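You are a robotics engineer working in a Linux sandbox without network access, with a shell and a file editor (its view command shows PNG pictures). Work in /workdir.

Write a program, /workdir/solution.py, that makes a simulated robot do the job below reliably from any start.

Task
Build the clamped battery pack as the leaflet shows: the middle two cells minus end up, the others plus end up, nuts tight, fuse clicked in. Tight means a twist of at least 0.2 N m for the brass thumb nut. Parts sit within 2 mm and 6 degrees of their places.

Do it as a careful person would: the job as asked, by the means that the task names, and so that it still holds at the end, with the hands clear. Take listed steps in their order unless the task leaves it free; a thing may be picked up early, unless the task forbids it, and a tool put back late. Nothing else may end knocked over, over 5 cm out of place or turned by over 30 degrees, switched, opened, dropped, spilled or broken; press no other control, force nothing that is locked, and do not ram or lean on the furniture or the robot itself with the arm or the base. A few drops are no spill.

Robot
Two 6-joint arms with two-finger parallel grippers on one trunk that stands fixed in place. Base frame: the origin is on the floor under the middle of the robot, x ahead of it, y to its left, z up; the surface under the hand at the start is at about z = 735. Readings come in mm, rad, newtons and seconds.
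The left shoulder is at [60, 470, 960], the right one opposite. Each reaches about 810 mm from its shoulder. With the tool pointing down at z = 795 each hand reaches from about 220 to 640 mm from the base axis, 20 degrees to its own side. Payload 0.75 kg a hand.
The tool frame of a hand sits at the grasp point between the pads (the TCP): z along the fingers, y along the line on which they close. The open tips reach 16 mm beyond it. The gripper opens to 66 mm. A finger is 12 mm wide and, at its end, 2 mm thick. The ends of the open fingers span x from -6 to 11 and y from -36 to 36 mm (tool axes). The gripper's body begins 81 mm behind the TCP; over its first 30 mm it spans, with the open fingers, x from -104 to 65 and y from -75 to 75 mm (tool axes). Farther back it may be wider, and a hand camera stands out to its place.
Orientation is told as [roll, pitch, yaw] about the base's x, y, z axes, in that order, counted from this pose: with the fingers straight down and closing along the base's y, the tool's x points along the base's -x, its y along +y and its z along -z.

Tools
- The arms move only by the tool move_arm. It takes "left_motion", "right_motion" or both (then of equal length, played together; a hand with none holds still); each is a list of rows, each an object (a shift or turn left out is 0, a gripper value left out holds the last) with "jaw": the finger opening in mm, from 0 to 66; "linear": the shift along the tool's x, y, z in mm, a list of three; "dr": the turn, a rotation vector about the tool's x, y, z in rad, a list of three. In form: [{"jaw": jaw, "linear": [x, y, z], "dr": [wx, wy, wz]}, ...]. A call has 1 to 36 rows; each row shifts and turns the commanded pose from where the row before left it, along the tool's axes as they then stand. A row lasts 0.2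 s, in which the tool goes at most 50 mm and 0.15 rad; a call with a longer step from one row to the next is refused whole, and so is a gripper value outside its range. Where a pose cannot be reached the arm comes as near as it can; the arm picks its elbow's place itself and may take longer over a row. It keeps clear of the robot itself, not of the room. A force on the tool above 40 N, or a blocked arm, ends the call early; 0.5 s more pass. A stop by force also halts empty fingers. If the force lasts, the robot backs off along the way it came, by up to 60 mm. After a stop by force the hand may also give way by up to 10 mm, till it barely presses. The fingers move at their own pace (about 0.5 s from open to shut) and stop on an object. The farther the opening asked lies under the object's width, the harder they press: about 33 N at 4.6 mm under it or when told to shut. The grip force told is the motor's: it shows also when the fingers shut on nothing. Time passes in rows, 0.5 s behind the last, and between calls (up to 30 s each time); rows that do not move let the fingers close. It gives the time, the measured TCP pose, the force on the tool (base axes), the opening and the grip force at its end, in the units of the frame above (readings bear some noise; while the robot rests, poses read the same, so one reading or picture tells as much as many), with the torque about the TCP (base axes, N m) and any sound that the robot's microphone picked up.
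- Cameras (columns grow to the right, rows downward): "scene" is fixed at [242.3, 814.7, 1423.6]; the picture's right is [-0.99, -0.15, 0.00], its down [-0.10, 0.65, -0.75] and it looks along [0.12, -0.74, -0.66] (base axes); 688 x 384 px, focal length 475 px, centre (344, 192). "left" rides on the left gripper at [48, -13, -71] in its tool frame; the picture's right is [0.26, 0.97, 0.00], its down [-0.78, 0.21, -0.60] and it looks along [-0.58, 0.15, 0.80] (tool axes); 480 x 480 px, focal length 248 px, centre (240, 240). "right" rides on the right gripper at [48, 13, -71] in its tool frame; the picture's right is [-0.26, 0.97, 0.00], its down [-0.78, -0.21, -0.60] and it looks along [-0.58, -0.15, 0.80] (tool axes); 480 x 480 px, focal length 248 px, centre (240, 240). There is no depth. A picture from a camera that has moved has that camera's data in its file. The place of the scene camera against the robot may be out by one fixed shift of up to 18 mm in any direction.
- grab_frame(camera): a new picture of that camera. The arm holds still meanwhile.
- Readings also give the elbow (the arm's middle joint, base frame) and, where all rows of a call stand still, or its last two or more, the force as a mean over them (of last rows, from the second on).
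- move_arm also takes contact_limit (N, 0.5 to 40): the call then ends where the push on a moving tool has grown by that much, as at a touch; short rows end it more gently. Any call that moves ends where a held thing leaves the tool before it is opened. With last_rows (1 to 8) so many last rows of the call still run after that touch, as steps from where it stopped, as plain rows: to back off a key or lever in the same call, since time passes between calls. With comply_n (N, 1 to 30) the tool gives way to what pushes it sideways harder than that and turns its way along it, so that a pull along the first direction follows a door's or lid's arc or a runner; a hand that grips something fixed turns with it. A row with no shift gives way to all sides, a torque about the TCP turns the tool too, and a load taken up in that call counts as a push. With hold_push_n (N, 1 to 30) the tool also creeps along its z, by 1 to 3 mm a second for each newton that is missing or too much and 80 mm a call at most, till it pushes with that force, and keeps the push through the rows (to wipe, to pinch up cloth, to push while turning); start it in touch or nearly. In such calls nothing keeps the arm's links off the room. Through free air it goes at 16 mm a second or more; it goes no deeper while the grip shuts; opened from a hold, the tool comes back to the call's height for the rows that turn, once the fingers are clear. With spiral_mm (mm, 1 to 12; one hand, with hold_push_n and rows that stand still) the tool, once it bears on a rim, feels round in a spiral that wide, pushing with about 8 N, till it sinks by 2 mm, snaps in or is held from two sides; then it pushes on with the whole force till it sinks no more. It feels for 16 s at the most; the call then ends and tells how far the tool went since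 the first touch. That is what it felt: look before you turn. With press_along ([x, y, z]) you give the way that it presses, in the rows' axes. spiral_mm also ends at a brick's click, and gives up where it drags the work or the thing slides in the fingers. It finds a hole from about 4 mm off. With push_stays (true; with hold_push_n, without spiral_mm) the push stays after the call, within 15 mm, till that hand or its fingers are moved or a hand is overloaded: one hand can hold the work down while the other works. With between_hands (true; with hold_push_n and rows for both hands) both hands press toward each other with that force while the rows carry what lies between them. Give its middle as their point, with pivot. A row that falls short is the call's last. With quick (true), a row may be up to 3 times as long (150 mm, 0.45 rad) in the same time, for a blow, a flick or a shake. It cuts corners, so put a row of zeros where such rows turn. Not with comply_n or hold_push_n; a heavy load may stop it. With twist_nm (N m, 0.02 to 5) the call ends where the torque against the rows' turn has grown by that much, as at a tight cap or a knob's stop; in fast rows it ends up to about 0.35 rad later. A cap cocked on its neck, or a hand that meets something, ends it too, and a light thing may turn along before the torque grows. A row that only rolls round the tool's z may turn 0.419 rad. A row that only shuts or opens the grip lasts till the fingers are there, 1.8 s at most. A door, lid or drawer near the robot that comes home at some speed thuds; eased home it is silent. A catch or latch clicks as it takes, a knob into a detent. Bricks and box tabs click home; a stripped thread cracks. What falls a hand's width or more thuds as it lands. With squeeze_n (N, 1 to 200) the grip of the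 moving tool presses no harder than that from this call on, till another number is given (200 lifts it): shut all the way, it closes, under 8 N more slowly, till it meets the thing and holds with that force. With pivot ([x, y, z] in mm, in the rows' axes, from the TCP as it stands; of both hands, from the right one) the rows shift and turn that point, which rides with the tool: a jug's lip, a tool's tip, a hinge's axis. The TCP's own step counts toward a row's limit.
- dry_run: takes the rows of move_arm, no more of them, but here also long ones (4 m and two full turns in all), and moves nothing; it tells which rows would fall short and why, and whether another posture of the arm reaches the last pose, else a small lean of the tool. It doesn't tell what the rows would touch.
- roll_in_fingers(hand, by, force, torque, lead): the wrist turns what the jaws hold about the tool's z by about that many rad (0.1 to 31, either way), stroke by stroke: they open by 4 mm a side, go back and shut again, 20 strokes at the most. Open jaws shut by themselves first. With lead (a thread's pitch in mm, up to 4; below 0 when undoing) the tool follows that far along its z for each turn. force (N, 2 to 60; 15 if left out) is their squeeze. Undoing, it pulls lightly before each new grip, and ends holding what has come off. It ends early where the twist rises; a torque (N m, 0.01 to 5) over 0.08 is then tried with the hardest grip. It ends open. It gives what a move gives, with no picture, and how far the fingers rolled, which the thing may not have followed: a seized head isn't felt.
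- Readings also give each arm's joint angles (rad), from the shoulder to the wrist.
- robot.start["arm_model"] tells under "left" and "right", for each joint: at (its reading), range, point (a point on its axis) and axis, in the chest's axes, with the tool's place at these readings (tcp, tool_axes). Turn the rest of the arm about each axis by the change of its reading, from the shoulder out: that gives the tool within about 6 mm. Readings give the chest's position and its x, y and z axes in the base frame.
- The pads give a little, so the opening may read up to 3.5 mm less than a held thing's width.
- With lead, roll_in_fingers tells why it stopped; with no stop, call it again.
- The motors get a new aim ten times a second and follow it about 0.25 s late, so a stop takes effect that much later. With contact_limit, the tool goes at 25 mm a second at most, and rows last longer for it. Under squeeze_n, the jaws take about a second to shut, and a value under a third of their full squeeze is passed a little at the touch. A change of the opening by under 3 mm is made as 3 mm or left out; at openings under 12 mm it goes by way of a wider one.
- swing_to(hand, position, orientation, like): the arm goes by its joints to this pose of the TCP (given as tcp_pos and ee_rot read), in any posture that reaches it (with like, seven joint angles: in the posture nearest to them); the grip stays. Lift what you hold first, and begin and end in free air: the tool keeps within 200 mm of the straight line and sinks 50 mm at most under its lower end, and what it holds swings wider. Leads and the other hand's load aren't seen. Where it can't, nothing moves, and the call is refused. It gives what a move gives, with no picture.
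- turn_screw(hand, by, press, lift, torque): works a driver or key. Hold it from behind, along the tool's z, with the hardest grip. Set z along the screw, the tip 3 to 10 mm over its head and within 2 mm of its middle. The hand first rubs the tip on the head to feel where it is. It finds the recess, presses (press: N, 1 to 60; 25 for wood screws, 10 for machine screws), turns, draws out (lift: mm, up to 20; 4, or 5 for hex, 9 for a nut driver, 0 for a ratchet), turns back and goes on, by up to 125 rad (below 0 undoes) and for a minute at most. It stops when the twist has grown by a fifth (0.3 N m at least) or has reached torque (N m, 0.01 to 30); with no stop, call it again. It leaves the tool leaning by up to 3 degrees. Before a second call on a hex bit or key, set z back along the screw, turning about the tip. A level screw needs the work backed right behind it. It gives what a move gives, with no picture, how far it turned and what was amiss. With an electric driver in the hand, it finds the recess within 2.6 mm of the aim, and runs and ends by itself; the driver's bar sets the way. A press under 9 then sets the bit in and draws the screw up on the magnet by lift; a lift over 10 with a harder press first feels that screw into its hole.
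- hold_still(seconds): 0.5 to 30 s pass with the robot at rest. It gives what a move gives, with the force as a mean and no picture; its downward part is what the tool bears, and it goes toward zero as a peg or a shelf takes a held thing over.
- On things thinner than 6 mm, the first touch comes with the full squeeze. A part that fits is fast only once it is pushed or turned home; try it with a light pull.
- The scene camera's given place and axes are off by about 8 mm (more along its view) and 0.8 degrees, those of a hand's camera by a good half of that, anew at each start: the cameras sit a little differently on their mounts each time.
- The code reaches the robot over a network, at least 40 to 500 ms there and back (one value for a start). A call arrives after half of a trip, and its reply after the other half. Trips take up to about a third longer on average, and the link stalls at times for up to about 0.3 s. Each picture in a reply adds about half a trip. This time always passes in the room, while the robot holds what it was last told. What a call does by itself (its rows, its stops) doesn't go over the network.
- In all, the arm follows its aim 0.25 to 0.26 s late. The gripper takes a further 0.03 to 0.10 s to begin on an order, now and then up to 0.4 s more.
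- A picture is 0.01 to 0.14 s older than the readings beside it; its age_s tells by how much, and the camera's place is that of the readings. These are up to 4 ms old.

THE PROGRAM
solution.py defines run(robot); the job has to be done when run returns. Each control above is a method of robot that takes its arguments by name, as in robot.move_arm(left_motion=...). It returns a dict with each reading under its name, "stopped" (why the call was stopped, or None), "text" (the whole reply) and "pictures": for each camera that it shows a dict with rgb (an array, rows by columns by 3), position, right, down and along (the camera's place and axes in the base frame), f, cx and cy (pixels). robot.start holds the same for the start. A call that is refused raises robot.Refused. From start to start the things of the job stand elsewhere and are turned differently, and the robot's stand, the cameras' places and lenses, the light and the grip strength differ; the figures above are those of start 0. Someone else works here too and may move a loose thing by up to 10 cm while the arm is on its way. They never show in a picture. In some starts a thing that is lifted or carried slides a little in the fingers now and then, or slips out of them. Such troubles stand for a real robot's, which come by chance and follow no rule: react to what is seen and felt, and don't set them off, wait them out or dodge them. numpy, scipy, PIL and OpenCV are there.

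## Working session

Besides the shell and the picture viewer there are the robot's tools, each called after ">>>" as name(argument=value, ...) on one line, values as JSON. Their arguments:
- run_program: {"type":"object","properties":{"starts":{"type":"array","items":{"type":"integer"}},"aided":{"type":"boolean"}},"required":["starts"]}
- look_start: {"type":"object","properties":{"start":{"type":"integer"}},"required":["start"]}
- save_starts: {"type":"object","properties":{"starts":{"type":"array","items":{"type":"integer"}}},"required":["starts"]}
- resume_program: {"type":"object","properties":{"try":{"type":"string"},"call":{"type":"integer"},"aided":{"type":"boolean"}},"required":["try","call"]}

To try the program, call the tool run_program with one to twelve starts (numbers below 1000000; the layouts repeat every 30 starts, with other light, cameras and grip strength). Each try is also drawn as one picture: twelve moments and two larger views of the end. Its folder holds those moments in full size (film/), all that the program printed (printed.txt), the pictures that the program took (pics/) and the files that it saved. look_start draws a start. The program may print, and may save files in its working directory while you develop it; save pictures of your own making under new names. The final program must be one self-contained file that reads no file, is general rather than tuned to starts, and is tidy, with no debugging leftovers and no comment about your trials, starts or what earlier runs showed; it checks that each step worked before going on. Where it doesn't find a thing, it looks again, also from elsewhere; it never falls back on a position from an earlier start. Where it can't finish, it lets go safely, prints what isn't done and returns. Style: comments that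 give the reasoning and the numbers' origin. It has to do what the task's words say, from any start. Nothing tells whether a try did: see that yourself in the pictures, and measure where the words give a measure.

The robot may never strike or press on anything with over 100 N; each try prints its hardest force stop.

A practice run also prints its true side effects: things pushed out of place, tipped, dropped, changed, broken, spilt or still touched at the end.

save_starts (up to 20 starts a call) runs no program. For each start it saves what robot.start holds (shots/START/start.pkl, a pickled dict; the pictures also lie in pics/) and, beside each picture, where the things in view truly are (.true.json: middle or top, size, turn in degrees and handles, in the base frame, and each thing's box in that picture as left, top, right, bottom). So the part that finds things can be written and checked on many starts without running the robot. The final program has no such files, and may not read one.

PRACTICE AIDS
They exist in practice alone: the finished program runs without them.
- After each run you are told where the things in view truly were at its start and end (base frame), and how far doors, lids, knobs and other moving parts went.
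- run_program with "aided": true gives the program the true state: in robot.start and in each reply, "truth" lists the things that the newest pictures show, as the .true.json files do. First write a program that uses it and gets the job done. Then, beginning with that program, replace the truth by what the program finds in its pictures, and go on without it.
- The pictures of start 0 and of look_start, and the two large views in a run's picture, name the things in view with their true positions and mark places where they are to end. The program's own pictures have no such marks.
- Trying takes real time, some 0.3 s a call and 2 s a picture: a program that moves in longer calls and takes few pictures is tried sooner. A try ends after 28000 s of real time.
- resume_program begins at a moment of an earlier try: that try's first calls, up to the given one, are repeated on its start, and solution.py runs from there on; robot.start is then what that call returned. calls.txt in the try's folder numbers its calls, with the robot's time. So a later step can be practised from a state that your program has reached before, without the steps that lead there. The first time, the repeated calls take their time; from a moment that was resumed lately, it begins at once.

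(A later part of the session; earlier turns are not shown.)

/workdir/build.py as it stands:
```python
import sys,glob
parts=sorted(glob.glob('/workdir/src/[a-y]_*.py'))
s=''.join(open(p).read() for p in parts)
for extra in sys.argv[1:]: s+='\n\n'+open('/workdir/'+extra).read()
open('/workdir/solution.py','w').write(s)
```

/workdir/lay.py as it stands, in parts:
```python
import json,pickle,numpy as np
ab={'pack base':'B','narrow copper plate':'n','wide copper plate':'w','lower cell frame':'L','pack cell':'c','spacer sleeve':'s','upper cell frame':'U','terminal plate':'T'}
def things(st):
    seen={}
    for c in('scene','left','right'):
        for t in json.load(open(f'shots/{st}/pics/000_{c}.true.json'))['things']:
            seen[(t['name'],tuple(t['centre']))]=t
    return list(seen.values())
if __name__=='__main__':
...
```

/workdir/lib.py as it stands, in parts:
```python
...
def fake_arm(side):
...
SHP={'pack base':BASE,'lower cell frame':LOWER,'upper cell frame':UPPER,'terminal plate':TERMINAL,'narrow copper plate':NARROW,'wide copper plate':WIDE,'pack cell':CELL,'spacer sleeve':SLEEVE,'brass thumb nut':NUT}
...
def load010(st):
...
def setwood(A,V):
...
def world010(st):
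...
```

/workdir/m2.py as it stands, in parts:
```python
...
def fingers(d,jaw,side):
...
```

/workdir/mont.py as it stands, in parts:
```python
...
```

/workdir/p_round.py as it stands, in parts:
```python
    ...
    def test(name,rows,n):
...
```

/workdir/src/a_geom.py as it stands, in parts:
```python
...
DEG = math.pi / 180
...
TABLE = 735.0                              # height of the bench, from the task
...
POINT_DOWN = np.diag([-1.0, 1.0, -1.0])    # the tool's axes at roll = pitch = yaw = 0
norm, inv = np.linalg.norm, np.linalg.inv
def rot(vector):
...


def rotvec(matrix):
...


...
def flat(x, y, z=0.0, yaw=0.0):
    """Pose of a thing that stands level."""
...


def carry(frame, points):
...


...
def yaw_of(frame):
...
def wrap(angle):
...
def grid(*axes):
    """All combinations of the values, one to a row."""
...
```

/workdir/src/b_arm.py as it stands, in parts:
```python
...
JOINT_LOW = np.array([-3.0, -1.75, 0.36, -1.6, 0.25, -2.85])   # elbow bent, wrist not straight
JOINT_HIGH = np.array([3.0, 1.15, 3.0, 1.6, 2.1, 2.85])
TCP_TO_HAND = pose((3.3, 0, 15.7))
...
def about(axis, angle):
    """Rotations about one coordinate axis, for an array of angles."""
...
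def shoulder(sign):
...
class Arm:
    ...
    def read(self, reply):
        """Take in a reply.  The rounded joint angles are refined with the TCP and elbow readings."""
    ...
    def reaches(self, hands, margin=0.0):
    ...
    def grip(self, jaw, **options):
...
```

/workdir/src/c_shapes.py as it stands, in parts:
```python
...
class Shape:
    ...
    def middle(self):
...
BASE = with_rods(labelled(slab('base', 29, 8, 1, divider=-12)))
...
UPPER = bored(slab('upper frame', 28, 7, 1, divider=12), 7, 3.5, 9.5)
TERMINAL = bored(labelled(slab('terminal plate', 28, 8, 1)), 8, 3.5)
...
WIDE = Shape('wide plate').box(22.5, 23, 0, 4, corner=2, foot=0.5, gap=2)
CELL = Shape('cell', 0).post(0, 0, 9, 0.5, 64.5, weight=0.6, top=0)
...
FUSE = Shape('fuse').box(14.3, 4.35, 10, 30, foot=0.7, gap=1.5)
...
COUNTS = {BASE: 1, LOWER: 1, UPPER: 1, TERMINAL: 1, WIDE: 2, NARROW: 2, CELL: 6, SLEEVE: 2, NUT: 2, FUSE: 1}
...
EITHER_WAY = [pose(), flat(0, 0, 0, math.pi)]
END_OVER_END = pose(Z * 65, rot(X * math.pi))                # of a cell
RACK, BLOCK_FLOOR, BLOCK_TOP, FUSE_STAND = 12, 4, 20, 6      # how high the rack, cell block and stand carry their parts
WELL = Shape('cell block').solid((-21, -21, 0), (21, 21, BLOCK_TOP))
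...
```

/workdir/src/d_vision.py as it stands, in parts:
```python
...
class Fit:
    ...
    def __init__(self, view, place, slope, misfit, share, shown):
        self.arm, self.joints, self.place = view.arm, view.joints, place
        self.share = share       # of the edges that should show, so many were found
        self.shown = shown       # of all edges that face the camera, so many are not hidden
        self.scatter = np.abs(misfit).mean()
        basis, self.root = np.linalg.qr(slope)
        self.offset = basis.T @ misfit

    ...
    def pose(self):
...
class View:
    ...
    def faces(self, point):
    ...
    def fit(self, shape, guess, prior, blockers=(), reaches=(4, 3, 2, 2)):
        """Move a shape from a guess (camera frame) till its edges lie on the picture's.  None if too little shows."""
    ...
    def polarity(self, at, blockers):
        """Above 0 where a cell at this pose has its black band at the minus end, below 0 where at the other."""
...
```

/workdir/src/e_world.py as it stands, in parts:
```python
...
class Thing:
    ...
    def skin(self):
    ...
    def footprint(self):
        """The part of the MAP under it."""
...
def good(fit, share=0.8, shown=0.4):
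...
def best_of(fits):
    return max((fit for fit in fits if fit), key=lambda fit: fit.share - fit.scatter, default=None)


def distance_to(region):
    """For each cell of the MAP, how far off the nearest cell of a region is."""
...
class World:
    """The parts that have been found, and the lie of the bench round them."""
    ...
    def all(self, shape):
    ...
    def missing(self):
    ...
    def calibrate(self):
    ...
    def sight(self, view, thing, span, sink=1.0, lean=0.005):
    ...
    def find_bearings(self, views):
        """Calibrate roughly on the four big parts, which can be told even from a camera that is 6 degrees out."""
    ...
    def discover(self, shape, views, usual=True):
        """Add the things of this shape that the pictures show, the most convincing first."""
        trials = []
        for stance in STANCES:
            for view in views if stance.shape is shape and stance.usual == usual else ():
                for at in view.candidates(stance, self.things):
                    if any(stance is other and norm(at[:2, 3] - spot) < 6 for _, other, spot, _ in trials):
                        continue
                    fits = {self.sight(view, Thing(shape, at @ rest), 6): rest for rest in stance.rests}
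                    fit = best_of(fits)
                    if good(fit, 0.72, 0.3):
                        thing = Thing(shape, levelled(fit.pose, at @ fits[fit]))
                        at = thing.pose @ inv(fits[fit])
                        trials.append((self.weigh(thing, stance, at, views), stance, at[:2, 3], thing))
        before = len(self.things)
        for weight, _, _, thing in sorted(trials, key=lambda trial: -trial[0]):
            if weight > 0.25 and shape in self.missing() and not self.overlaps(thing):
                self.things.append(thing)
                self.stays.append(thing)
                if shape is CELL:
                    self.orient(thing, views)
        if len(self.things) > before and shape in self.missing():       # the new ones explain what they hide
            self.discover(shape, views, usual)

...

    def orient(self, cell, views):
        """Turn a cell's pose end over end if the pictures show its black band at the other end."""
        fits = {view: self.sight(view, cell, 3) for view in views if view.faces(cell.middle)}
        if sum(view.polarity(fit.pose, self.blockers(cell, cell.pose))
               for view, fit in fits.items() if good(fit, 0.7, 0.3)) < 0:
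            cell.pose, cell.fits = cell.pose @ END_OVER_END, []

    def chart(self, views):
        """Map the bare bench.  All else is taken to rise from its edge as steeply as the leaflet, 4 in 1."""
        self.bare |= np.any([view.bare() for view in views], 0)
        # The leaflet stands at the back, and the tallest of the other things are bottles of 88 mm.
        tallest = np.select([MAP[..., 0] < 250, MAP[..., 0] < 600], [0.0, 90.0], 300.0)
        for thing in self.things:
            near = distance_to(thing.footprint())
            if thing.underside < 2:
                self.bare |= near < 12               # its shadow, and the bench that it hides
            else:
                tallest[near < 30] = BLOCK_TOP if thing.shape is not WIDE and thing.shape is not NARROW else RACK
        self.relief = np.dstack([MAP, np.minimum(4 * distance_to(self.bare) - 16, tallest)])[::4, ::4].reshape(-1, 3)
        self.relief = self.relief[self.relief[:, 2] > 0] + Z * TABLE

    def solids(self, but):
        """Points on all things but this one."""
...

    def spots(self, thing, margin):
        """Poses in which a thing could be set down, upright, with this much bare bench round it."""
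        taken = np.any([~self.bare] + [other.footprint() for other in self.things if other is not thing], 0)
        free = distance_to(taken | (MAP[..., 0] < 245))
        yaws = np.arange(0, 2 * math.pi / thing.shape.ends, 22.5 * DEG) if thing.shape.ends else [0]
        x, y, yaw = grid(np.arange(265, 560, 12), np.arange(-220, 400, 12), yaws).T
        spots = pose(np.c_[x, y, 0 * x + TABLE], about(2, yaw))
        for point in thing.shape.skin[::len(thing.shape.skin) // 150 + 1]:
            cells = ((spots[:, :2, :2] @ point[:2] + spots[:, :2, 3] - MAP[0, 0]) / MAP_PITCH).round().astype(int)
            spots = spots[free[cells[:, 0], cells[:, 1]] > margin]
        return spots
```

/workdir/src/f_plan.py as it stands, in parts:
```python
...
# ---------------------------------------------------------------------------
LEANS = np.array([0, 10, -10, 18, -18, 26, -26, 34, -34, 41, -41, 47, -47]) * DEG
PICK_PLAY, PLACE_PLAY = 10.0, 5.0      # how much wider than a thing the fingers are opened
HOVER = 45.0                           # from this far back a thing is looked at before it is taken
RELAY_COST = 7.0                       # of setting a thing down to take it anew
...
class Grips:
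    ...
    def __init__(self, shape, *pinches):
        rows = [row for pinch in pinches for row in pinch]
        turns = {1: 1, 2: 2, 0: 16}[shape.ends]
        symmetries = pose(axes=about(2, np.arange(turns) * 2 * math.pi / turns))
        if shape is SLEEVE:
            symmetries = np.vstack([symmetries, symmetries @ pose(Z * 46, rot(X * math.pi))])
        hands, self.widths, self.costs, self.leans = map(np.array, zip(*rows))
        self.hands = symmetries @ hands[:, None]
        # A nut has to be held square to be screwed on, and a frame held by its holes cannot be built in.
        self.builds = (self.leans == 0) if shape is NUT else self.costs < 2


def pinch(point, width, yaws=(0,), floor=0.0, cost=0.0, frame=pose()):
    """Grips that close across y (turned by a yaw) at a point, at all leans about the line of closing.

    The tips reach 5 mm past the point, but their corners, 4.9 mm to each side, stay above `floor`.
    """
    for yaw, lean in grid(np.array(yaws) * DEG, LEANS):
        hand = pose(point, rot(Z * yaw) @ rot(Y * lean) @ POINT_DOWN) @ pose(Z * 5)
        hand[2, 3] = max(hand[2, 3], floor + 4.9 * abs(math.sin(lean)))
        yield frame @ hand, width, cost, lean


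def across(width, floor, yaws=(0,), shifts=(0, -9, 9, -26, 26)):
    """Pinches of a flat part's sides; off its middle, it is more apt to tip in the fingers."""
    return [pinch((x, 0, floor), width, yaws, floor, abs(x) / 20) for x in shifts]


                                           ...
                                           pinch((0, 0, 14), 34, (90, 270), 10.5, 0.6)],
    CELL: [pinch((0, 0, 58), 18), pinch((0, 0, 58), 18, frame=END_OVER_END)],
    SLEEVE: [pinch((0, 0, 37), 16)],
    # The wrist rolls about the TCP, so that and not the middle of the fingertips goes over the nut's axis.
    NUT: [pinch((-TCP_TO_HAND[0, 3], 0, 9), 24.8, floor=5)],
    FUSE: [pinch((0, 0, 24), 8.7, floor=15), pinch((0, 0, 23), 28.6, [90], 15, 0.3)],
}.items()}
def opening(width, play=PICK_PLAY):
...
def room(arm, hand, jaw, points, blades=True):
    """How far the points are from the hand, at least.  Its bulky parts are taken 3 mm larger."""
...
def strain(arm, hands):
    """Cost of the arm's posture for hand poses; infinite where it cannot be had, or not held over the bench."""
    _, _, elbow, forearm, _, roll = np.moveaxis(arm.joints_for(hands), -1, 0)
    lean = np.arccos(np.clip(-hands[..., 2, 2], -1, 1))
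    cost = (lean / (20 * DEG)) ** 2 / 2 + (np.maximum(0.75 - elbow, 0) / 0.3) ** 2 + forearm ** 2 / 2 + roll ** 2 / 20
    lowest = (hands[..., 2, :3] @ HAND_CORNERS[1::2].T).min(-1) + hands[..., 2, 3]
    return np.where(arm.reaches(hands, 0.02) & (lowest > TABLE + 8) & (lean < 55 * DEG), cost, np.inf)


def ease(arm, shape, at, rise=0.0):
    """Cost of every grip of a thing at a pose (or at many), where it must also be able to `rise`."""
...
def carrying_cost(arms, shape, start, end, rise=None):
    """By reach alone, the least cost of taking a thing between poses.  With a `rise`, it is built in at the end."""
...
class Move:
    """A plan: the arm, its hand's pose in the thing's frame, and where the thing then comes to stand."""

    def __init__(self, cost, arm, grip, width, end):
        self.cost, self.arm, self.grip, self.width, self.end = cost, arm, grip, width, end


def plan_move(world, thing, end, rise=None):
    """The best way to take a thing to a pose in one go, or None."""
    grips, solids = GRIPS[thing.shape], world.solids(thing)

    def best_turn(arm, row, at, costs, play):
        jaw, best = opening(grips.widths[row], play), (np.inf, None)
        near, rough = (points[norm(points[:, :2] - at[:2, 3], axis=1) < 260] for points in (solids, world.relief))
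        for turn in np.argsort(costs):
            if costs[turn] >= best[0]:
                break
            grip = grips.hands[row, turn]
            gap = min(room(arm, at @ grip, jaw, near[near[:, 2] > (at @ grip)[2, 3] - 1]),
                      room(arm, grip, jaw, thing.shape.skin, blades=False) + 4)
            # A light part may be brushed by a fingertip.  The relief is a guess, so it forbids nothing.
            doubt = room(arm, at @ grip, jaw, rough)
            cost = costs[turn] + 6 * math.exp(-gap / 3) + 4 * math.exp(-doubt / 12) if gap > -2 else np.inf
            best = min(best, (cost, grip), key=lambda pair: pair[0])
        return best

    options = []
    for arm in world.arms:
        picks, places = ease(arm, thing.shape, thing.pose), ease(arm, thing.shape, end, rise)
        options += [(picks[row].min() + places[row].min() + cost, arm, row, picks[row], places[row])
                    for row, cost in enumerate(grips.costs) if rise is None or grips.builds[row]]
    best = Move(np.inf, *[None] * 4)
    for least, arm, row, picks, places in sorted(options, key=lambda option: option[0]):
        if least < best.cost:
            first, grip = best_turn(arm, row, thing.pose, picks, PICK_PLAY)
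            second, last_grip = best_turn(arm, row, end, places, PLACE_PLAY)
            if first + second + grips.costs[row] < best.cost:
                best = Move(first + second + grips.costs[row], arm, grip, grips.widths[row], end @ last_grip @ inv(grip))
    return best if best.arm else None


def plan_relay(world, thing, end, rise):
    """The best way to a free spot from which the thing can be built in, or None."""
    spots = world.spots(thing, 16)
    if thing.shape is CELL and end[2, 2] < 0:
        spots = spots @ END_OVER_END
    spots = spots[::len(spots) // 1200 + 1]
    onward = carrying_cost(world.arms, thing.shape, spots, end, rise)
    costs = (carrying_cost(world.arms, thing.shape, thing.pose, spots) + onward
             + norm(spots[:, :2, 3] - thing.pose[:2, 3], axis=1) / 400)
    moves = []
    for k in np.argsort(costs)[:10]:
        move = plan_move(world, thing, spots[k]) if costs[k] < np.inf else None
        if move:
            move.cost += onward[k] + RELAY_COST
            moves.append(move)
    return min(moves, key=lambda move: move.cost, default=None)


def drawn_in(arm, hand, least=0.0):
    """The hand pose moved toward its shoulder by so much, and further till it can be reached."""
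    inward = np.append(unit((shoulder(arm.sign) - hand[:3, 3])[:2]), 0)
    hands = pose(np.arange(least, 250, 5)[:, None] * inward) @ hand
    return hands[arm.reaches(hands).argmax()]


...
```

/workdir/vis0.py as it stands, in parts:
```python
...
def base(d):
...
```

```bash
cd /workdir && python3 - <<'E'
p='/workdir/src/e_world.py'; s=open(p).read()
s=s.replace("key=lambda fit: fit.share - fit.scatter, default=None","key=lambda fit: fit.merit, default=None")
s=s.replace('''                        at = thing.pose @ inv(fits[fit])
''','''                        at = thing.pose @ inv(fits[fit])
                        self.orient(thing, views)
''')
s=s.replace('''                if shape is CELL:
                    self.orient(thing, views)
''','')
a=s.index("    def orient(self, cell, views):"); b=s.index("    def chart(")
s=s[:a]+'''    def orient(self, thing, views):
        """Some parts look much the same when turned.  Tells whether the pictures speak for the turned pose, and takes it."""
        if thing.shape not in LOOKALIKE:
            return False
        turned, votes = thing.pose @ LOOKALIKE[thing.shape], 0
        blockers = self.blockers(thing, thing.pose)
        for view in views:
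            fits = [view.sight(thing.shape, at, 3, blockers=blockers) for at in (thing.pose, turned) if view.faces(thing.middle)]
            if fits and all(good(fit, 0.5, 0.3) for fit in fits):
                votes += (view.polarity(fits[0].pose, blockers) if thing.shape is CELL
                          else fits[0].shown * (fits[0].merit - fits[1].merit))
        if votes < 0:
            thing.pose, thing.fits = turned, []
        return votes < 0

'''+s[b:]
open(p,'w').write(s)
p='/workdir/src/d_vision.py'; s=open(p).read()
s=s.replace("        self.scatter = np.abs(misfit).mean()\n","        self.merit = share - np.abs(misfit).mean() / 2\n")
open(p,'w').write(s)
p='/workdir/src/c_shapes.py'; s=open(p).read()
s=s.replace('''RACK, BLOCK_FLOOR''','''LOOKALIKE = {BASE: EITHER_WAY[1], UPPER: EITHER_WAY[1], TERMINAL: EITHER_WAY[1], CELL: END_OVER_END,
             WIDE: flat(0, 0, 0, 90 * DEG)}
RACK, BLOCK_FLOOR''')
open(p,'w').write(s)
E
cat > m18.py <<'E'
from lib import *
for st in map(int,sys.argv[1:]):
    A,V,T=load010(st); t0=time.time(); V=[v for i,v in enumerate(V) if i!=8]
    setwood(A,V); W=World(A); S=W.find_bearings(V); t1=time.time()
    print(st,end=' ')
    for sh in COUNTS:
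        W.discover(sh,V)
        if sh in(TERMINAL,CELL,FUSE): W.calibrate()
    W.chart(V)
    print('missing',[s.name for s in W.missing()],[int(c.pose[2,2]>0) for c in W.all(CELL)],end='')
    E=[min((norm(t.middle-carry(p,sh.middle)),) for t in W.all(sh))[0] if W.all(sh) else 99 for sh,p in T]
    print([round(wrap(yaw_of(p)-yaw_of(t.pose))/DEG) for sh,p in T if sh in(BASE,UPPER,TERMINAL,WIDE) for t in W.all(sh) if norm(t.pose[:2,3]-p[:2,3])<25],end='')
    print(' off',np.round([np.median(E),max(E)],1),round(t1-t0),round(time.time()-t1),flush=True)
    pickle.dump(([a.errors for a in A],[(t.shape.name,t.pose) for t in W.things]),open(f'v/w{st}.pkl','wb'))
    pickle.dump((W.bare,W.relief),open(f'v/r{st}.pkl','wb'))
E
export OMP_NUM_THREADS=1 OPENBLAS_NUM_THREADS=1; (python3 m18.py 0 1 2 3 4 5 > v/o1 2>&1 &  python3 m18.py 6 7 8 9 10 11 > v/o2 2>&1; wait); cat v/o1 v/o2
```

```text
0 missing [] [1, 1, 0, 1, 1, 0][1, 0, -180, 0, 1] off [6.4 8.9] 24 30
1 missing ['cell'] [1, 1, 1, 0, 1][0, -180, -180, 0, 0] off [ 6.  37.2] 24 26
2 missing [] [1, 1, 0, 1, 0, 1][0, -180, -180, -1, 0] off [12.4 14.1] 23 30
3 missing [] [1, 1, 1, 1, 0, 0][0, 180, -180, 0, 0] off [7.  7.6] 22 29
4 missing [] [1, 1, 1, 0, 0, 1][0, 180, 180, 0, 0] off [2.1 3.6] 28 35
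5 missing [] [1, 1, 1, 1, 0, 0][0, 179, 179, 0, 0] off [3.1 5. ] 23 28
6 missing [] [0, 1, 1, 1, 1, 0][0, 0, 0, 0, 0] off [2.7 3.6] 22 27
7 missing [] [1, 1, 1, 0, 1, 0][0, -1, -1, 0, 0] off [ 9.2 15.4] 21 28
8 missing [] [1, 1, 0, 1, 0, 1][0, 180, 180, 0, 0] off [4.7 7.3] 21 29
9 missing [] [1, 1, 1, 1, 0, 0][0, -179, -179, 1, 0] off [4.7 7. ] 23 28
10 missing [] [1, 1, 1, 1, 0, 0][0, 179, 179, -1, 0] off [6.7 8.2] 22 30
11 missing [] [1, 1, 1, 1, 0, 0][0, -180, -179, 0, 1] off [2.8 3.5] 22 30
```

```bash
cd /workdir && python3 - <<'E'
p='/workdir/src/f_plan.py'; s=open(p).read()
s=s.replace("near[near[:, 2] > (at @ grip)[2, 3] - 1]","near[near[:, 2] > (at @ grip)[2, 3] + 1.5]")
s=s.replace('''def plan_move(world, thing, end, rise=None):
    """The best way to take a thing to a pose in one go, or None."""''','''def plan_move(world, thing, start, end, rise=None):
    """The best way to take a thing from one pose to another in one go, or None."""''')
s=s.replace("ease(arm, thing.shape, thing.pose), ease","ease(arm, thing.shape, start), ease").replace("best_turn(arm, row, thing.pose, picks","best_turn(arm, row, start, picks")
a=s.index("    onward = carrying_cost(world.arms, thing.shape, spots, end, rise)"); b=s.index("def drawn_in")
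s=s[:a]+'''    costs = (carrying_cost(world.arms, thing.shape, thing.pose, spots) + carrying_cost(world.arms, thing.shape, spots, end, rise)
             + norm(spots[:, :2, 3] - thing.pose[:2, 3], axis=1) / 400)
    moves = []
    for k in np.argsort(costs)[:40:5]:
        move, onward = plan_move(world, thing, thing.pose, spots[k]), plan_move(world, thing, spots[k], end, rise)
        if move and onward:
            move.cost += onward.cost + RELAY_COST
            moves.append(move)
    return min(moves, key=lambda move: move.cost, default=None)


'''+s[b:]
s=s.replace("plan_move(world, base, spots[k])","plan_move(world, base, base.pose, spots[k])")
s=s.replace("CELL: [pinch((0, 0, 58), 18), pinch((0, 0, 58), 18, frame=END_OVER_END)]","CELL: [pinch((0, 0, 60), 18), pinch((0, 0, 60), 18, frame=END_OVER_END)]")
open(p,'w').write(s)
p='/workdir/src/g_steps.py'; s=open(p).read()
s=s.replace("plan_move(self.world, thing, seat,","plan_move(self.world, thing, thing.pose, seat,")
open(p,'w').write(s)
E
cat > m29.py <<'E'
from lib import *
from PIL import Image
ims=[]
for st in map(int,sys.argv[1:]):
    A,V,T,W=world010(st); W.bare,W.relief=pickle.load(open(f'v/r{st}.pkl','rb'))
    im=np.zeros((*MAP.shape[:2],3),'u1'); im[W.bare]=(70,60,30)
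    for p in W.relief:
        c=((p[:2]-MAP[0,0])/2).astype(int); im[c[0]-2:c[0]+2,c[1]-2:c[1]+2]=(0,min(255,40+(p[2]-735)*1.5),min(255,40+(p[2]-735)*.7))
    for t in W.things: im[t.footprint()]=(255,255,0) if t.shape in(NUT,FUSE) else (255,100,100)
    ims.append(cv2.resize(im[::-1,::-1],None,fx=1.4,fy=1.4))
    for t in W.all(NUT)+W.all(FUSE): print(st,t.shape.name,t.middle.round(),[ease(a,t.shape,t.pose).min().round(1) for a in A])
Image.fromarray(np.vstack([np.hstack(ims[i:i+2]) for i in range(0,len(ims),2)])).save('v/a.png')
E
export OMP_NUM_THREADS=1 OPENBLAS_NUM_THREADS=1; python3 m29.py 0 2 5 6 11 4
```

```text
0 nut [489.  11. 742.] [np.float64(0.4), np.float64(0.4)]
0 nut [571. -51. 742.] [np.float64(inf), np.float64(0.9)]
0 fuse [ 560. -157.  740.] [np.float64(inf), np.float64(3.5)]
2 nut [ 551. -123.  742.] [np.float64(inf), np.float64(0.1)]
2 nut [646. -75. 742.] [np.float64(inf), np.float64(inf)]
2 fuse [ 448. -174.  740.] [np.float64(inf), np.float64(inf)]
5 nut [ 539. -152.  742.] [np.float64(inf), np.float64(0.0)]
5 nut [ 567. -208.  742.] [np.float64(inf), np.float64(0.0)]
5 fuse [ 465. -194.  740.] [np.float64(inf), np.float64(inf)]
6 nut [482. -23. 742.] [np.float64(0.8), np.float64(0.1)]
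6 nut [578.  10. 742.] [np.float64(2.1), np.float64(2.1)]
6 fuse [626. -80. 756.] [np.float64(inf), np.float64(inf)]
11 nut [416. -83. 742.] [np.float64(0.9), np.float64(0.0)]
11 nut [627. -40. 742.] [np.float64(inf), np.float64(2.9)]
11 fuse [492. -61. 756.] [np.float64(inf), np.float64(0.2)]
4 nut [ 501. -119.  742.] [np.float64(inf), np.float64(0.0)]
4 nut [570. -94. 742.] [np.float64(inf), np.float64(0.4)]
4 fuse [ 604. -182.  756.] [np.float64(inf), np.float64(0.4)]
```

View /workdir/v/a.png

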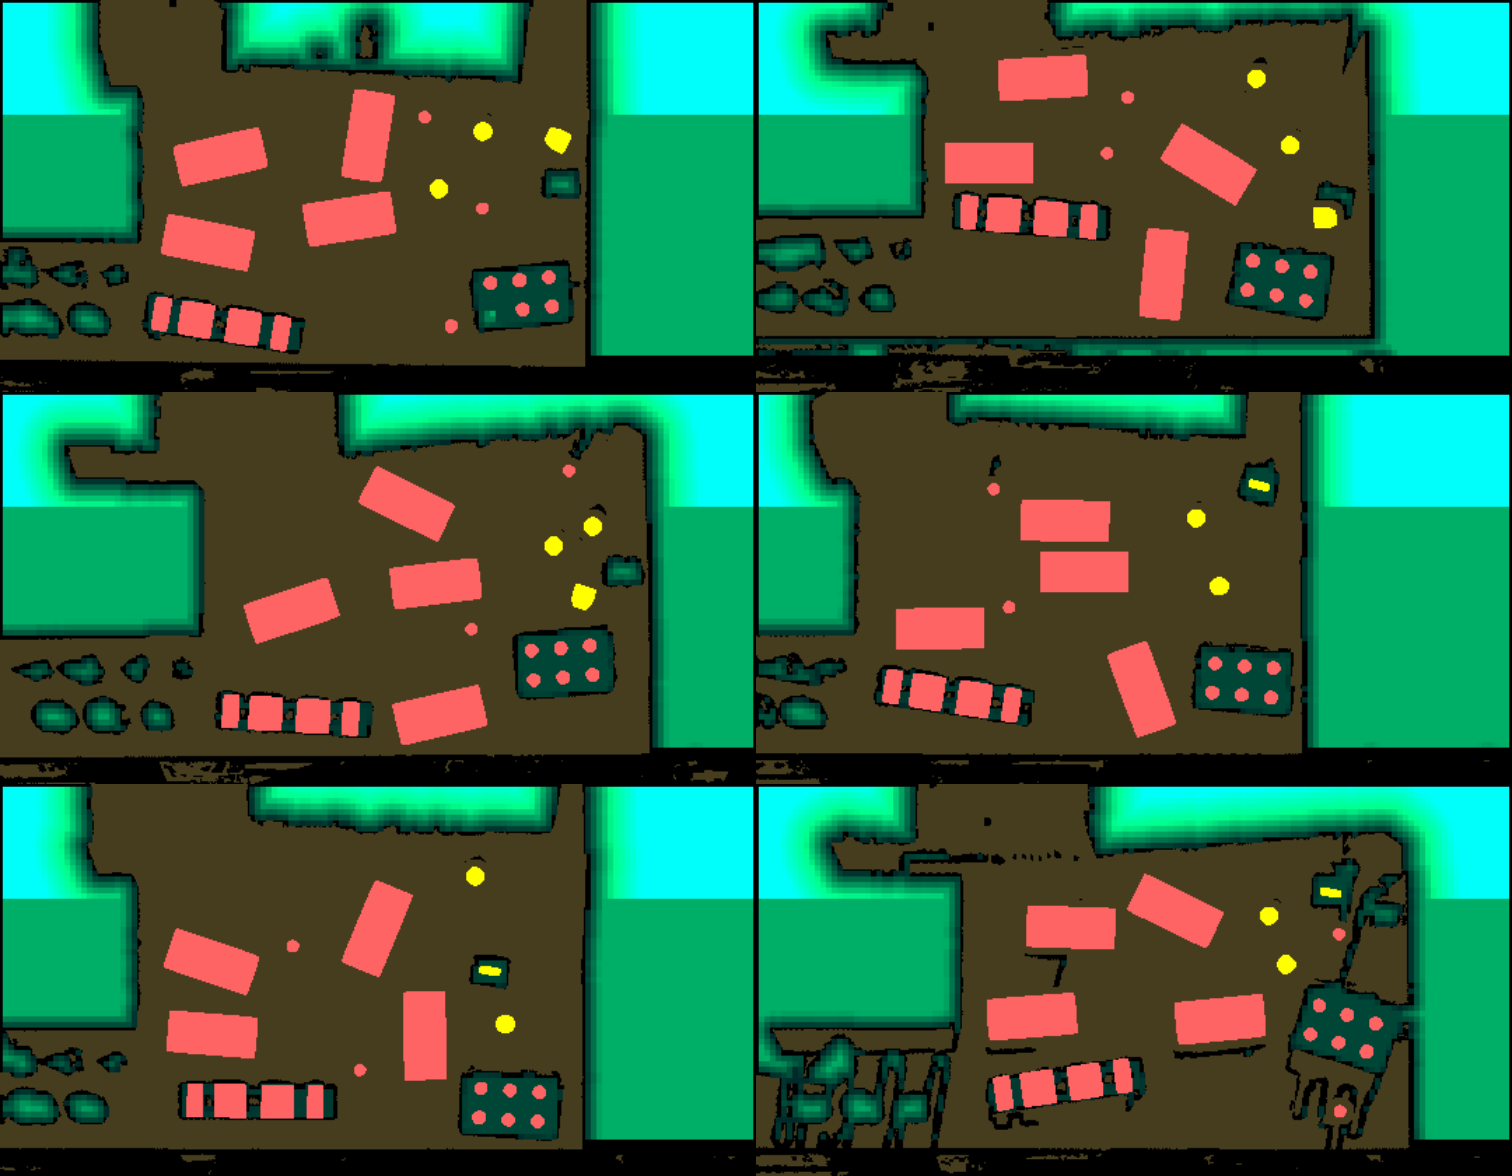

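```bash
cd /workdir && cat > m30.py <<'E'
from lib import *
import lay
A=[fake_arm(s) for s in('left','right')]
JOINT_HIGH[1]=float(sys.argv[1])
for st in range(30):
    out=[]
    for t in lay.things(st):
        if t['name'] in SHP:
            sh=SHP[t['name']]; p=flat(*t['centre'][:2],t['foot_top_z'][0],t['yaw']*DEG)
            c=[(ease(a,sh,p).min(-1)+GRIPS[sh].costs).min() for a in A]
            if min(c)>2.5: out.append(f"{sh.name[:4]}{p[:2,3]} r{min(norm(p[:2,3]-shoulder(s)[:2]) for s in(1,-1)):.0f} {min(c):.1f}")
    if out: print(st,*out)
print(set(t['name'] for st in range(30) for t in lay.things(st)))
E
export OMP_NUM_THREADS=1 OPENBLAS_NUM_THREADS=1; python3 m30.py 1.15;  python3 m30.py 1.22; python3 - <<'E'
import pickle
s=pickle.load(open('/workdir/shots/0/start.pkl','rb')); print([(j['range']) for j in s['arm_model']['left']['joints']] if 'joints' in s['arm_model']['left'] else s['arm_model']['left'])
E
```

```text
19 term[599.  51.] r683 3.0
24 term[630.  84.] r688 2.9
26 term[587.  21.] r692 inf
27 term[581.  -9.] r696 3.7
{'upper cell frame', 'spacer sleeve', 'pack cell', 'wide copper plate', 'terminal plate', 'narrow copper plate', 'pack base', 'lower cell frame'}
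26 term[587.  21.] r692 inf
27 term[581.  -9.] r696 2.9
{'pack base', 'wide copper plate', 'lower cell frame', 'upper cell frame', 'terminal plate', 'spacer sleeve', 'narrow copper plate', 'pack cell'}
{'at': [0.87371, 0.1213, 0.0, 1.31004, 0.00105, 1.72089, 0.87214], 'range': [[-3.05433, 3.05433], [-1.81514, 1.22173], [0.0, 0.0], [0.03491, 3.10669], [-3.05433, 3.05433], [-1.8326, 2.19911], [-3.05433, 3.05433]], 'point': [[60.0, 470.0, -48.1], [60.0, 470.0, 0.0], [60.0, 470.0, 0.0], [121.3, 396.8, 290.6], [248.4, 245.0, 318.4], [312.0, 169.1, 332.3], [311.2, 169.9, 227.5]], 'axis': [[0.0, 0.0, -1.0], [0.7667, 0.642, 0.0], [0.0, 0.0, 0.0], [0.7667, 0.642, 0.0], [-0.6357, 0.7593, -0.1389], [0.7668, 0.6419, -0.001], [0.0077, -0.0077, 0.9999]], 'slides': [False, False, False, False, False, False, False], 'tcp': [310.5, 170.6, 132.5], 'tool_axes': [[-1.0, 0.0009, 0.0069], [0.0009, 1.0, 0.0076], [-0.0069, 0.0077, -0.9999]]}
```

```bash
cd /workdir && python3 - <<'E'
p='/workdir/src/b_arm.py'; s=open(p).read()
s=s.replace("JOINT_HIGH = np.array([3.0, 1.15,","JOINT_HIGH = np.array([3.0, 1.205,")
open(p,'w').write(s)
p='/workdir/src/f_plan.py'; s=open(p).read()
s=s.replace('''LEANS = np.array([0, 10, -10, 18, -18, 26, -26, 34, -34, 41, -41, 47, -47]) * DEG
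''','''LEANS = np.array([0, 10, 18, 26, 34, 41, 47]) * DEG
STEEP_LEANS = np.r_[LEANS, np.array([54, 70, 90]) * DEG]       # for what may be found lying on its side
''')
a=s.index("def pinch("); b=s.index("def across(")
s=s[:a]+'''def pinch(point, width, yaws=(0,), floor=0.0, cost=0.0, past=4.0, leans=LEANS, frame=pose()):
    """Grips that close across y (turned by a yaw) at a point, leaning either way about the line of closing.

    The tips reach `past` the point, but their corners, 4.9 mm to each side, stay above `floor`.
    """
    for yaw, lean in grid(np.array(yaws) * DEG, np.r_[leans, -leans[1:]]):
        hand = pose(point, rot(Z * yaw) @ rot(Y * lean) @ POINT_DOWN) @ pose(Z * past)
        hand[2, 3] = max(hand[2, 3], floor + 4.9 * abs(math.sin(lean)))
        yield frame @ hand, width, cost, lean


'''+s[b:]
s=s.replace("CELL: [pinch((0, 0, 60), 18), pinch((0, 0, 60), 18, frame=END_OVER_END)]","CELL: [pinch((0, 0, 59), 18, leans=STEEP_LEANS, frame=frame) for frame in (pose(), END_OVER_END)]")
s=s.replace("SLEEVE: [pinch((0, 0, 37), 16)]","SLEEVE: [pinch((0, 0, 36), 16, leans=STEEP_LEANS)]")
s=s.replace("FUSE: [pinch((0, 0, 24), 8.7, floor=15), pinch((0, 0, 23), 28.6, [90], 15, 0.3)]","FUSE: [pinch((0, 0, 22), 8.7), pinch((0, 0, 19), 28.6, [90], cost=0.3, past=0, leans=STEEP_LEANS)]")
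s=s.replace('''    return np.where(arm.reaches(hands, 0.02) & (lowest > TABLE + 8) & (lean < 55 * DEG), cost, np.inf)''','''    level = np.abs(hands[..., 2, 1]) < 0.1       # both fingertips at one height
    return np.where(arm.reaches(hands, 0.015) & (lowest > TABLE + 8) & (lean < 60 * DEG) & level, cost, np.inf)''')
a=s.index("def plan_relay("); b=s.index("def drawn_in")
s=s[:a]+'''def plan_relay(world, thing, end, rise, skew=0.0):
    """The best way to a free spot from which the thing can be built in, or None.

    With a skew the fingers come turned by that much, and turn the thing as they close on it.
    """
    shape, start = thing.shape, pose(thing.middle, rot(Z * skew)) @ pose(-thing.middle) @ thing.pose
    spots = np.vstack([world.spots(thing, rest, 16) for stance in STANCES for rest in stance.rests
                       if stance.shape is shape and carry(rest, shape.skin)[:, 2].min() < 1])
    spots = spots[np.linspace(0, len(spots) - 1, min(len(spots), 900)).astype(int)]
    costs = (carrying_cost(world.arms, shape, start, spots) + carrying_cost(world.arms, shape, spots, end, rise)
             + norm(spots[:, :2, 3] - start[:2, 3], axis=1) / 400)
    moves = []
    for k in np.argsort(costs)[:32:4]:
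        move, onward = plan_move(world, thing, start, spots[k]), plan_move(world, thing, spots[k], end, rise)
        if move and onward:
            move.cost += onward.cost + RELAY_COST
            moves.append(move)
    return min(moves, key=lambda move: move.cost, default=None)


'''+s[b:]
s=s.replace('''    def __init__(self, cost, arm, grip, width, end):
        self.cost, self.arm, self.grip, self.width, self.end = cost, arm, grip, width, end''','''    def __init__(self, cost, arm=None, grip=None, width=None, start=None, end=None):
        self.cost, self.arm, self.grip, self.width, self.start, self.end = cost, arm, grip, width, start, end''')
s=s.replace('''"""A plan: the arm, its hand's pose in the thing's frame, and where the thing then comes to stand."""''','''"""A plan: the arm, its hand's pose in the thing's frame, and the thing's first and last pose in the fingers."""''')
s=s.replace("best = Move(np.inf, *[None] * 4)","best = Move(np.inf)")
s=s.replace("arm, grip, grips.widths[row], end @ last_grip @ inv(grip))","arm, grip, grips.widths[row], start,\n                            end @ last_grip @ inv(grip))")
s=s.replace("world.spots(base, 18)","world.spots(base, pose(), 18)")
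open(p,'w').write(s)
p='/workdir/src/e_world.py'; s=open(p).read()
a=s.index("    def spots(")
s=s[:a]+'''    def spots(self, thing, rest, margin):
        """Poses in which a thing could be set down, resting so, with this much bare bench round it."""
        taken = np.any([~self.bare] + [other.footprint() for other in self.things if other is not thing], 0)
        free = distance_to(taken | (MAP[..., 0] < 245))
        any_way = thing.shape.ends == 0 and abs(rest[2, 2]) > 0.5
        x, y, yaw = grid(np.arange(265, 560, 12), np.arange(-220, 400, 12), [0] if any_way else np.arange(16) * math.pi / 8).T
        spots = pose(np.c_[x, y, 0 * x + TABLE], about(2, yaw)) @ rest
        for point in thing.shape.skin[::len(thing.shape.skin) // 150 + 1]:
            cells = ((spots[:, :2, :3] @ point + spots[:, :2, 3] - MAP[0, 0]) / MAP_PITCH).round().astype(int)
            spots = spots[free[cells[:, 0], cells[:, 1]] > margin]
        return spots
'''
open(p,'w').write(s)
p='/workdir/src/g_steps.py'; s=open(p).read()
s=s.replace('''            options.append((thing, plan_relay(self.world, thing, seat, task.gate + 30), False))
''','''            for skew in (0, 20 * DEG, -20 * DEG):
                if not skew or not any(move for _, move, _ in options):
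                    options.append((thing, plan_relay(self.world, thing, seat, task.gate + 30, skew), False))
''')
s=s.replace('''        arm, world, planned = move.arm, self.world, thing.pose
        self.travel(arm, thing.pose @ move.grip @ pose(-Z * HOVER), opening(move.width))''','''        arm, world, planned = move.arm, self.world, thing.pose
        skew = inv(planned) @ move.start
        jaw = opening(move.width + 20 * norm(rotvec(skew)))
        self.travel(arm, move.start @ move.grip @ pose(-Z * HOVER), jaw)''')
s=s.replace("        hand = thing.pose @ move.grip\n","        hand = thing.pose @ skew @ move.grip\n").replace("            arm.grip(opening(move.width))\n","            arm.grip(jaw)\n")
open(p,'w').write(s)
E
export OMP_NUM_THREADS=1 OPENBLAS_NUM_THREADS=1; (python3 m28.py 0 2 3 4 5 > v/o1 2>&1 &  python3 m28.py 6 7 8 9 10 11 > v/o2 2>&1; wait); cat v/o1 v/o2
```

```text
0 base [446. 140.] -> [385.  20.] 0 l0.7 7s
   nar:l18/6.3 wid:l18/6.3 low:l10/2.6 cel:r0/0.8 cel:r10/1.7 cel:r0/1.5 cel:r10/7.2 cel:l0/1.5 cel:r10/7.9 sle:r0/1.3 sle:l34/6.7 upp:l0/1.0 wid:l10/3.0 nar:l0/3.5 ter:l10/1.3 nut~:l41/24.5 nut:l0/0.8 nut~:l47/24.2 nut:l0/2.1 fus~:r0/21.8 fus:r36/10.1 26s
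2 base [524.  -7.] -> [349. 176.] -67 l2.4 6s
   nar:l18/6.5 wid:l18/6.7 low~:l10/11.6 low:l10/2.7 cel:l18/1.7 cel:l26/3.3 cel:l10/1.8 cel:l18/10.1 cel:l26/3.4 cel:l34/11.1 sle:l10/1.4 sle:l26/3.1 upp:l0/2.0 wid:l0/3.5 nar:l26/6.5 ter:l18/2.5 nut~:r10/8.7 nut:l0/0.8 nut~:r41/12.7 nut:l0/0.8 fus:r36/9.1 25s
3 base [413. 167.] -> [301.  -4.] -90 l0.9 9s
   nar:l18/6.0 wid:l18/6.7 low:r0/2.7 cel:r0/0.8 cel:r0/1.2 cel:r0/1.5 cel:r10/7.1 cel:r0/1.4 cel:r0/6.5 sle:r0/1.2 sle:r10/1.4 upp:l0/1.0 wid:l0/2.8 nar:l0/3.2 ter:l26/3.8 nut:r0/0.8 nut:r0/0.8 fus:r0/3.3 12s
4 base [422. -24.] -> [301.  -4.] 90 r0.8 6s
   nar:l18/6.6 wid:l18/5.8 low:l10/2.4 cel:r0/0.8 cel:r0/1.3 cel:r0/1.4 cel:r0/7.0 cel:r0/1.5 cel:r10/6.9 sle:r10/1.5 sle:r0/1.3 upp:l0/2.0 wid:l0/2.8 nar:l0/3.4 ter:l26/3.3 nut:r0/0.8 nut~:r18/9.2 nut:r0/0.8 fus:r10/3.8 8s
5 base [297.  10.] 7s
   nar:l18/6.4 wid:l18/5.9 low:l18/3.6 cel:r0/0.8 cel:r0/1.3 cel:r0/1.4 cel:r0/7.1 cel:r0/1.5 cel:r0/6.9 sle:r0/1.4 sle:r18/6.5 upp:l0/1.2 wid:l0/3.0 nar:l0/3.3 ter:l26/3.3 nut:r0/0.8 nut:r0/1.1 fus:r36/14.7 11s
6 base [334.  88.] 7s
   nar:l18/6.5 wid:l18/6.3 low:l10/3.1 cel:l0/0.8 cel:l10/1.7 cel:l0/1.5 cel:r10/7.1 cel:l10/1.7 cel:l10/7.1 sle:l0/1.2 sle:l0/1.3 upp:l0/1.2 wid:l0/3.6 nar:l0/3.9 ter:l0/0.8 nut~:r10/9.0 nut:r0/1.0 nut~:l34/11.5 nut:l0/0.8 fus~:r41/26.4 fus:r43/7.2 14s
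7 base [322. 160.] 4s
   nar:l18/5.4 wid:l18/6.2 low:l10/2.4 cel:l0/0.8 cel:l0/1.1 cel:l0/1.5 cel:l10/7.0 cel:l0/1.4 cel:l0/6.9 sle:l0/1.1 sle:l0/1.4 upp:l0/1.1 wid:l0/3.5 nar:l0/3.6 ter:l0/1.1 nut~:l10/8.7 nut:l0/0.8 nut~:l26/10.3 nut:l0/0.8 fus:l10/3.3 9s
8 base [331.  63.] -> [337.   8.] 158 l0.7 7s
   nar:l18/6.5 wid:l18/6.0 low:l10/2.4 cel:r0/0.8 cel:r0/1.3 cel:r0/1.5 cel:r10/7.0 cel:r0/1.5 cel:r10/7.0 sle:l0/1.1 sle:r18/2.4 upp:l0/1.3 wid:l0/3.0 nar:l0/3.6 ter:l10/1.0 nut:r0/0.8 nut:r0/4.1 fus:r10/3.9 9s
9 base [464. -27.] -> [421. -64.] -90 r0.7 7s
   nar:r18/7.4 wid:r41/13.9 low~:l0/10.4 low:r10/2.5 cel:r0/0.8 cel:r0/1.1 cel:r0/1.5 cel:r0/6.7 cel:r0/1.3 cel:r10/7.1 sle:l10/1.4 sle:r0/1.4 upp:l18/2.5 wid:l18/3.9 nar:l26/5.3 ter:l26/2.5 nut:r0/0.8 nut~:r26/10.6 nut:r0/1.0 fus:r10/3.8 17s
10 base [433. -80.] -> [337. -52.] 158 r0.8 7s
   nar:l18/6.1 wid:l0/7.1 low:r10/2.7 cel:r0/0.8 cel:r0/1.2 cel:r0/1.5 cel:r10/7.0 cel:r0/1.5 cel:r10/7.1 sle:r0/1.2 sle:r18/2.4 upp:l0/1.4 wid:l10/2.9 nar:l0/3.2 ter:l10/1.0 nut:r0/0.8 nut~:r34/11.3 nut:l0/0.8 fus:r0/3.4 11s
11 base [399.  32.] -> [337.  32.] 0 l0.9 8s
   nar:l18/6.5 wid:l18/6.5 low:l10/2.7 cel:r0/0.8 cel:r0/1.2 cel:l0/1.4 cel:r0/6.6 cel:r0/1.5 cel:l10/7.0 sle:l0/1.3 sle:l0/1.1 upp:l0/1.1 wid:l0/3.0 nar:l0/3.5 ter:l10/1.0 nut:r0/0.8 nut~:r41/18.2 nut:l0/1.0 fus:r10/3.5 13s
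```

```bash
cd /workdir && python3 - <<'E'
p='/workdir/src/f_plan.py'; s=open(p).read()
s=s.replace('''        # A nut has to be held square''','''        if shape in (NARROW, WIDE):      # leaning fingers get only a corner onto 4 mm of copper
            self.costs += 2 * (self.leans / (20 * DEG)) ** 2
        # A nut has to be held square''')
s=s.replace('''            gap = min(room(arm, at @ grip, jaw, near[near[:, 2] > (at @ grip)[2, 3] + 1.5]),
                      room(arm, grip, jaw, thing.shape.skin, blades=False) + 4)
            # A light part may be brushed by a fingertip.  The relief is a guess, so it forbids nothing.
            doubt = room(arm, at @ grip, jaw, rough)
''','''            hand = at @ grip
            gap, doubt = (room(arm, hand, jaw, points[points[:, 2] > hand[2, 3] + 1.5]) for points in (near, rough))
            gap = min(gap, room(arm, grip, jaw, thing.shape.skin, blades=False) + 4)
            # A light part may be brushed by a fingertip.  The relief is a guess, so it forbids nothing.
''')
s=s.replace('''    spots = np.vstack([world.spots(thing, rest, 16) for stance in STANCES for rest in stance.rests
                       if stance.shape is shape and carry(rest, shape.skin)[:, 2].min() < 1])
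    spots = spots[np.linspace(0, len(spots) - 1, min(len(spots), 900)).astype(int)]
    costs = (carrying_cost(world.arms, shape, start, spots) + carrying_cost(world.arms, shape, spots, end, rise)
             + norm(spots[:, :2, 3] - start[:2, 3], axis=1) / 400)
''','''    spots = np.vstack([world.spots(thing, rest, 16) for stance in STANCES for rest in stance.rests
                       if stance.shape is shape and carry(rest, shape.skin)[:, 2].min() < 1])
    spots = spots[np.linspace(0, len(spots) - 1, min(len(spots), 900)).astype(int)]
    tall = np.vstack([world.solids(thing), world.relief])
    tall = tall[tall[:, 2] > TABLE + 40][::5, :2]
    costs = (carrying_cost(world.arms, shape, start, spots) + carrying_cost(world.arms, shape, spots, end, rise)
             + norm(spots[:, :2, 3] - start[:2, 3], axis=1) / 400
             + [6 * np.exp(-norm(tall - spot[:2, 3], axis=1).min() / 40) for spot in spots])
''')
open(p,'w').write(s)
E
export OMP_NUM_THREADS=1 OPENBLAS_NUM_THREADS=1; (python3 m28.py 0 2 6 > v/o1 2>&1 &  python3 m28.py 9 10 11 > v/o2 2>&1; wait); cat v/o1 v/o2
echo '{"upto": 11}' > dev.json; python3 build.py p_dev.py
```

```text
0 base [446. 140.] -> [385.  20.] 0 l0.7 8s
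   nar:l0/5.0 wid:l0/5.5 low:l10/2.6 cel:r0/0.8 cel:r10/1.7 cel:r0/1.5 cel:r10/7.2 cel:l0/1.5 cel:r10/7.9 sle:r0/1.3 sle:l34/6.7 upp:l0/1.0 wid:l0/0.8 nar:l0/1.2 ter:l10/1.3 nut~:l41/24.3 nut:l0/0.8 nut~:r26/10.3 nut:l0/0.9 fus~:r0/24.1 fus:r43/12.7 20s
2 base [524.  -7.] -> [349. 176.] -67 l2.4 7s
   nar:l0/5.0 wid:l0/5.7 low~:l0/11.8 low:l10/2.6 cel:l18/1.7 cel:l26/3.3 cel:l10/1.8 cel:l18/10.1 cel:l26/3.4 cel:l34/11.1 sle:l10/1.4 sle:l26/3.1 upp:l0/2.5 wid:l0/0.7 nar:l18/6.1 ter:l18/2.5 nut~:r10/8.7 nut:l0/0.8 nut~:r41/12.7 nut:l0/0.8 fus:r36/9.1 24s
6 base [334.  88.] 8s
   nar:l0/5.0 wid:l0/5.5 low:l10/3.1 cel:l0/0.8 cel:l10/1.7 cel:l0/1.5 cel:r10/7.1 cel:l10/1.7 cel:l10/7.1 sle:l0/1.2 sle:l0/1.3 upp:l0/1.2 wid:l0/0.8 nar:l0/1.3 ter:l0/0.8 nut~:r10/8.9 nut:r0/1.0 nut~:l34/11.5 nut:l0/0.8 fus~:r41/26.0 fus:r43/7.1 15s
9 base [464. -27.] -> [421.   8.] 112 r2.1 8s
   nar:l18/6.1 wid:l0/5.2 low:l0/2.9 cel:r10/1.0 cel:r10/1.4 cel:r10/1.7 cel:r10/7.1 cel:r10/2.7 cel:r10/7.1 sle:r0/1.3 sle:l10/1.4 upp:l10/1.4 wid:l10/1.5 nar:l0/1.3 ter~:l26/10.7 ter:l10/1.0 nut:r0/0.8 nut~:r26/10.2 nut:l0/0.8 fus:r18/2.4 12s
10 base [433. -80.] -> [337. -52.] 158 r0.8 5s
   nar:l18/6.1 wid:l0/5.3 low:r10/2.7 cel:r0/0.8 cel:r0/1.2 cel:r0/1.5 cel:r10/7.0 cel:r0/1.5 cel:r10/7.1 sle:r0/1.2 sle:r18/2.4 upp:l0/1.4 wid:l10/1.6 nar:l0/1.3 ter:l10/1.0 nut:r0/0.8 nut~:r34/11.3 nut:l0/0.8 fus:r10/1.7 9s
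11 base [399.  32.] -> [337.  32.] 0 l0.9 7s
   nar:l0/5.1 wid:l0/5.5 low:l10/2.5 cel:r0/0.8 cel:r0/1.2 cel:l0/1.4 cel:r0/6.6 cel:r0/1.5 cel:l10/7.0 sle:l0/1.3 sle:l0/1.1 upp:l0/1.1 wid:l0/0.8 nar:l0/1.2 ter:l10/1.0 nut:r0/0.8 !!no hand can take the nut fus:r10/1.0 15s
```

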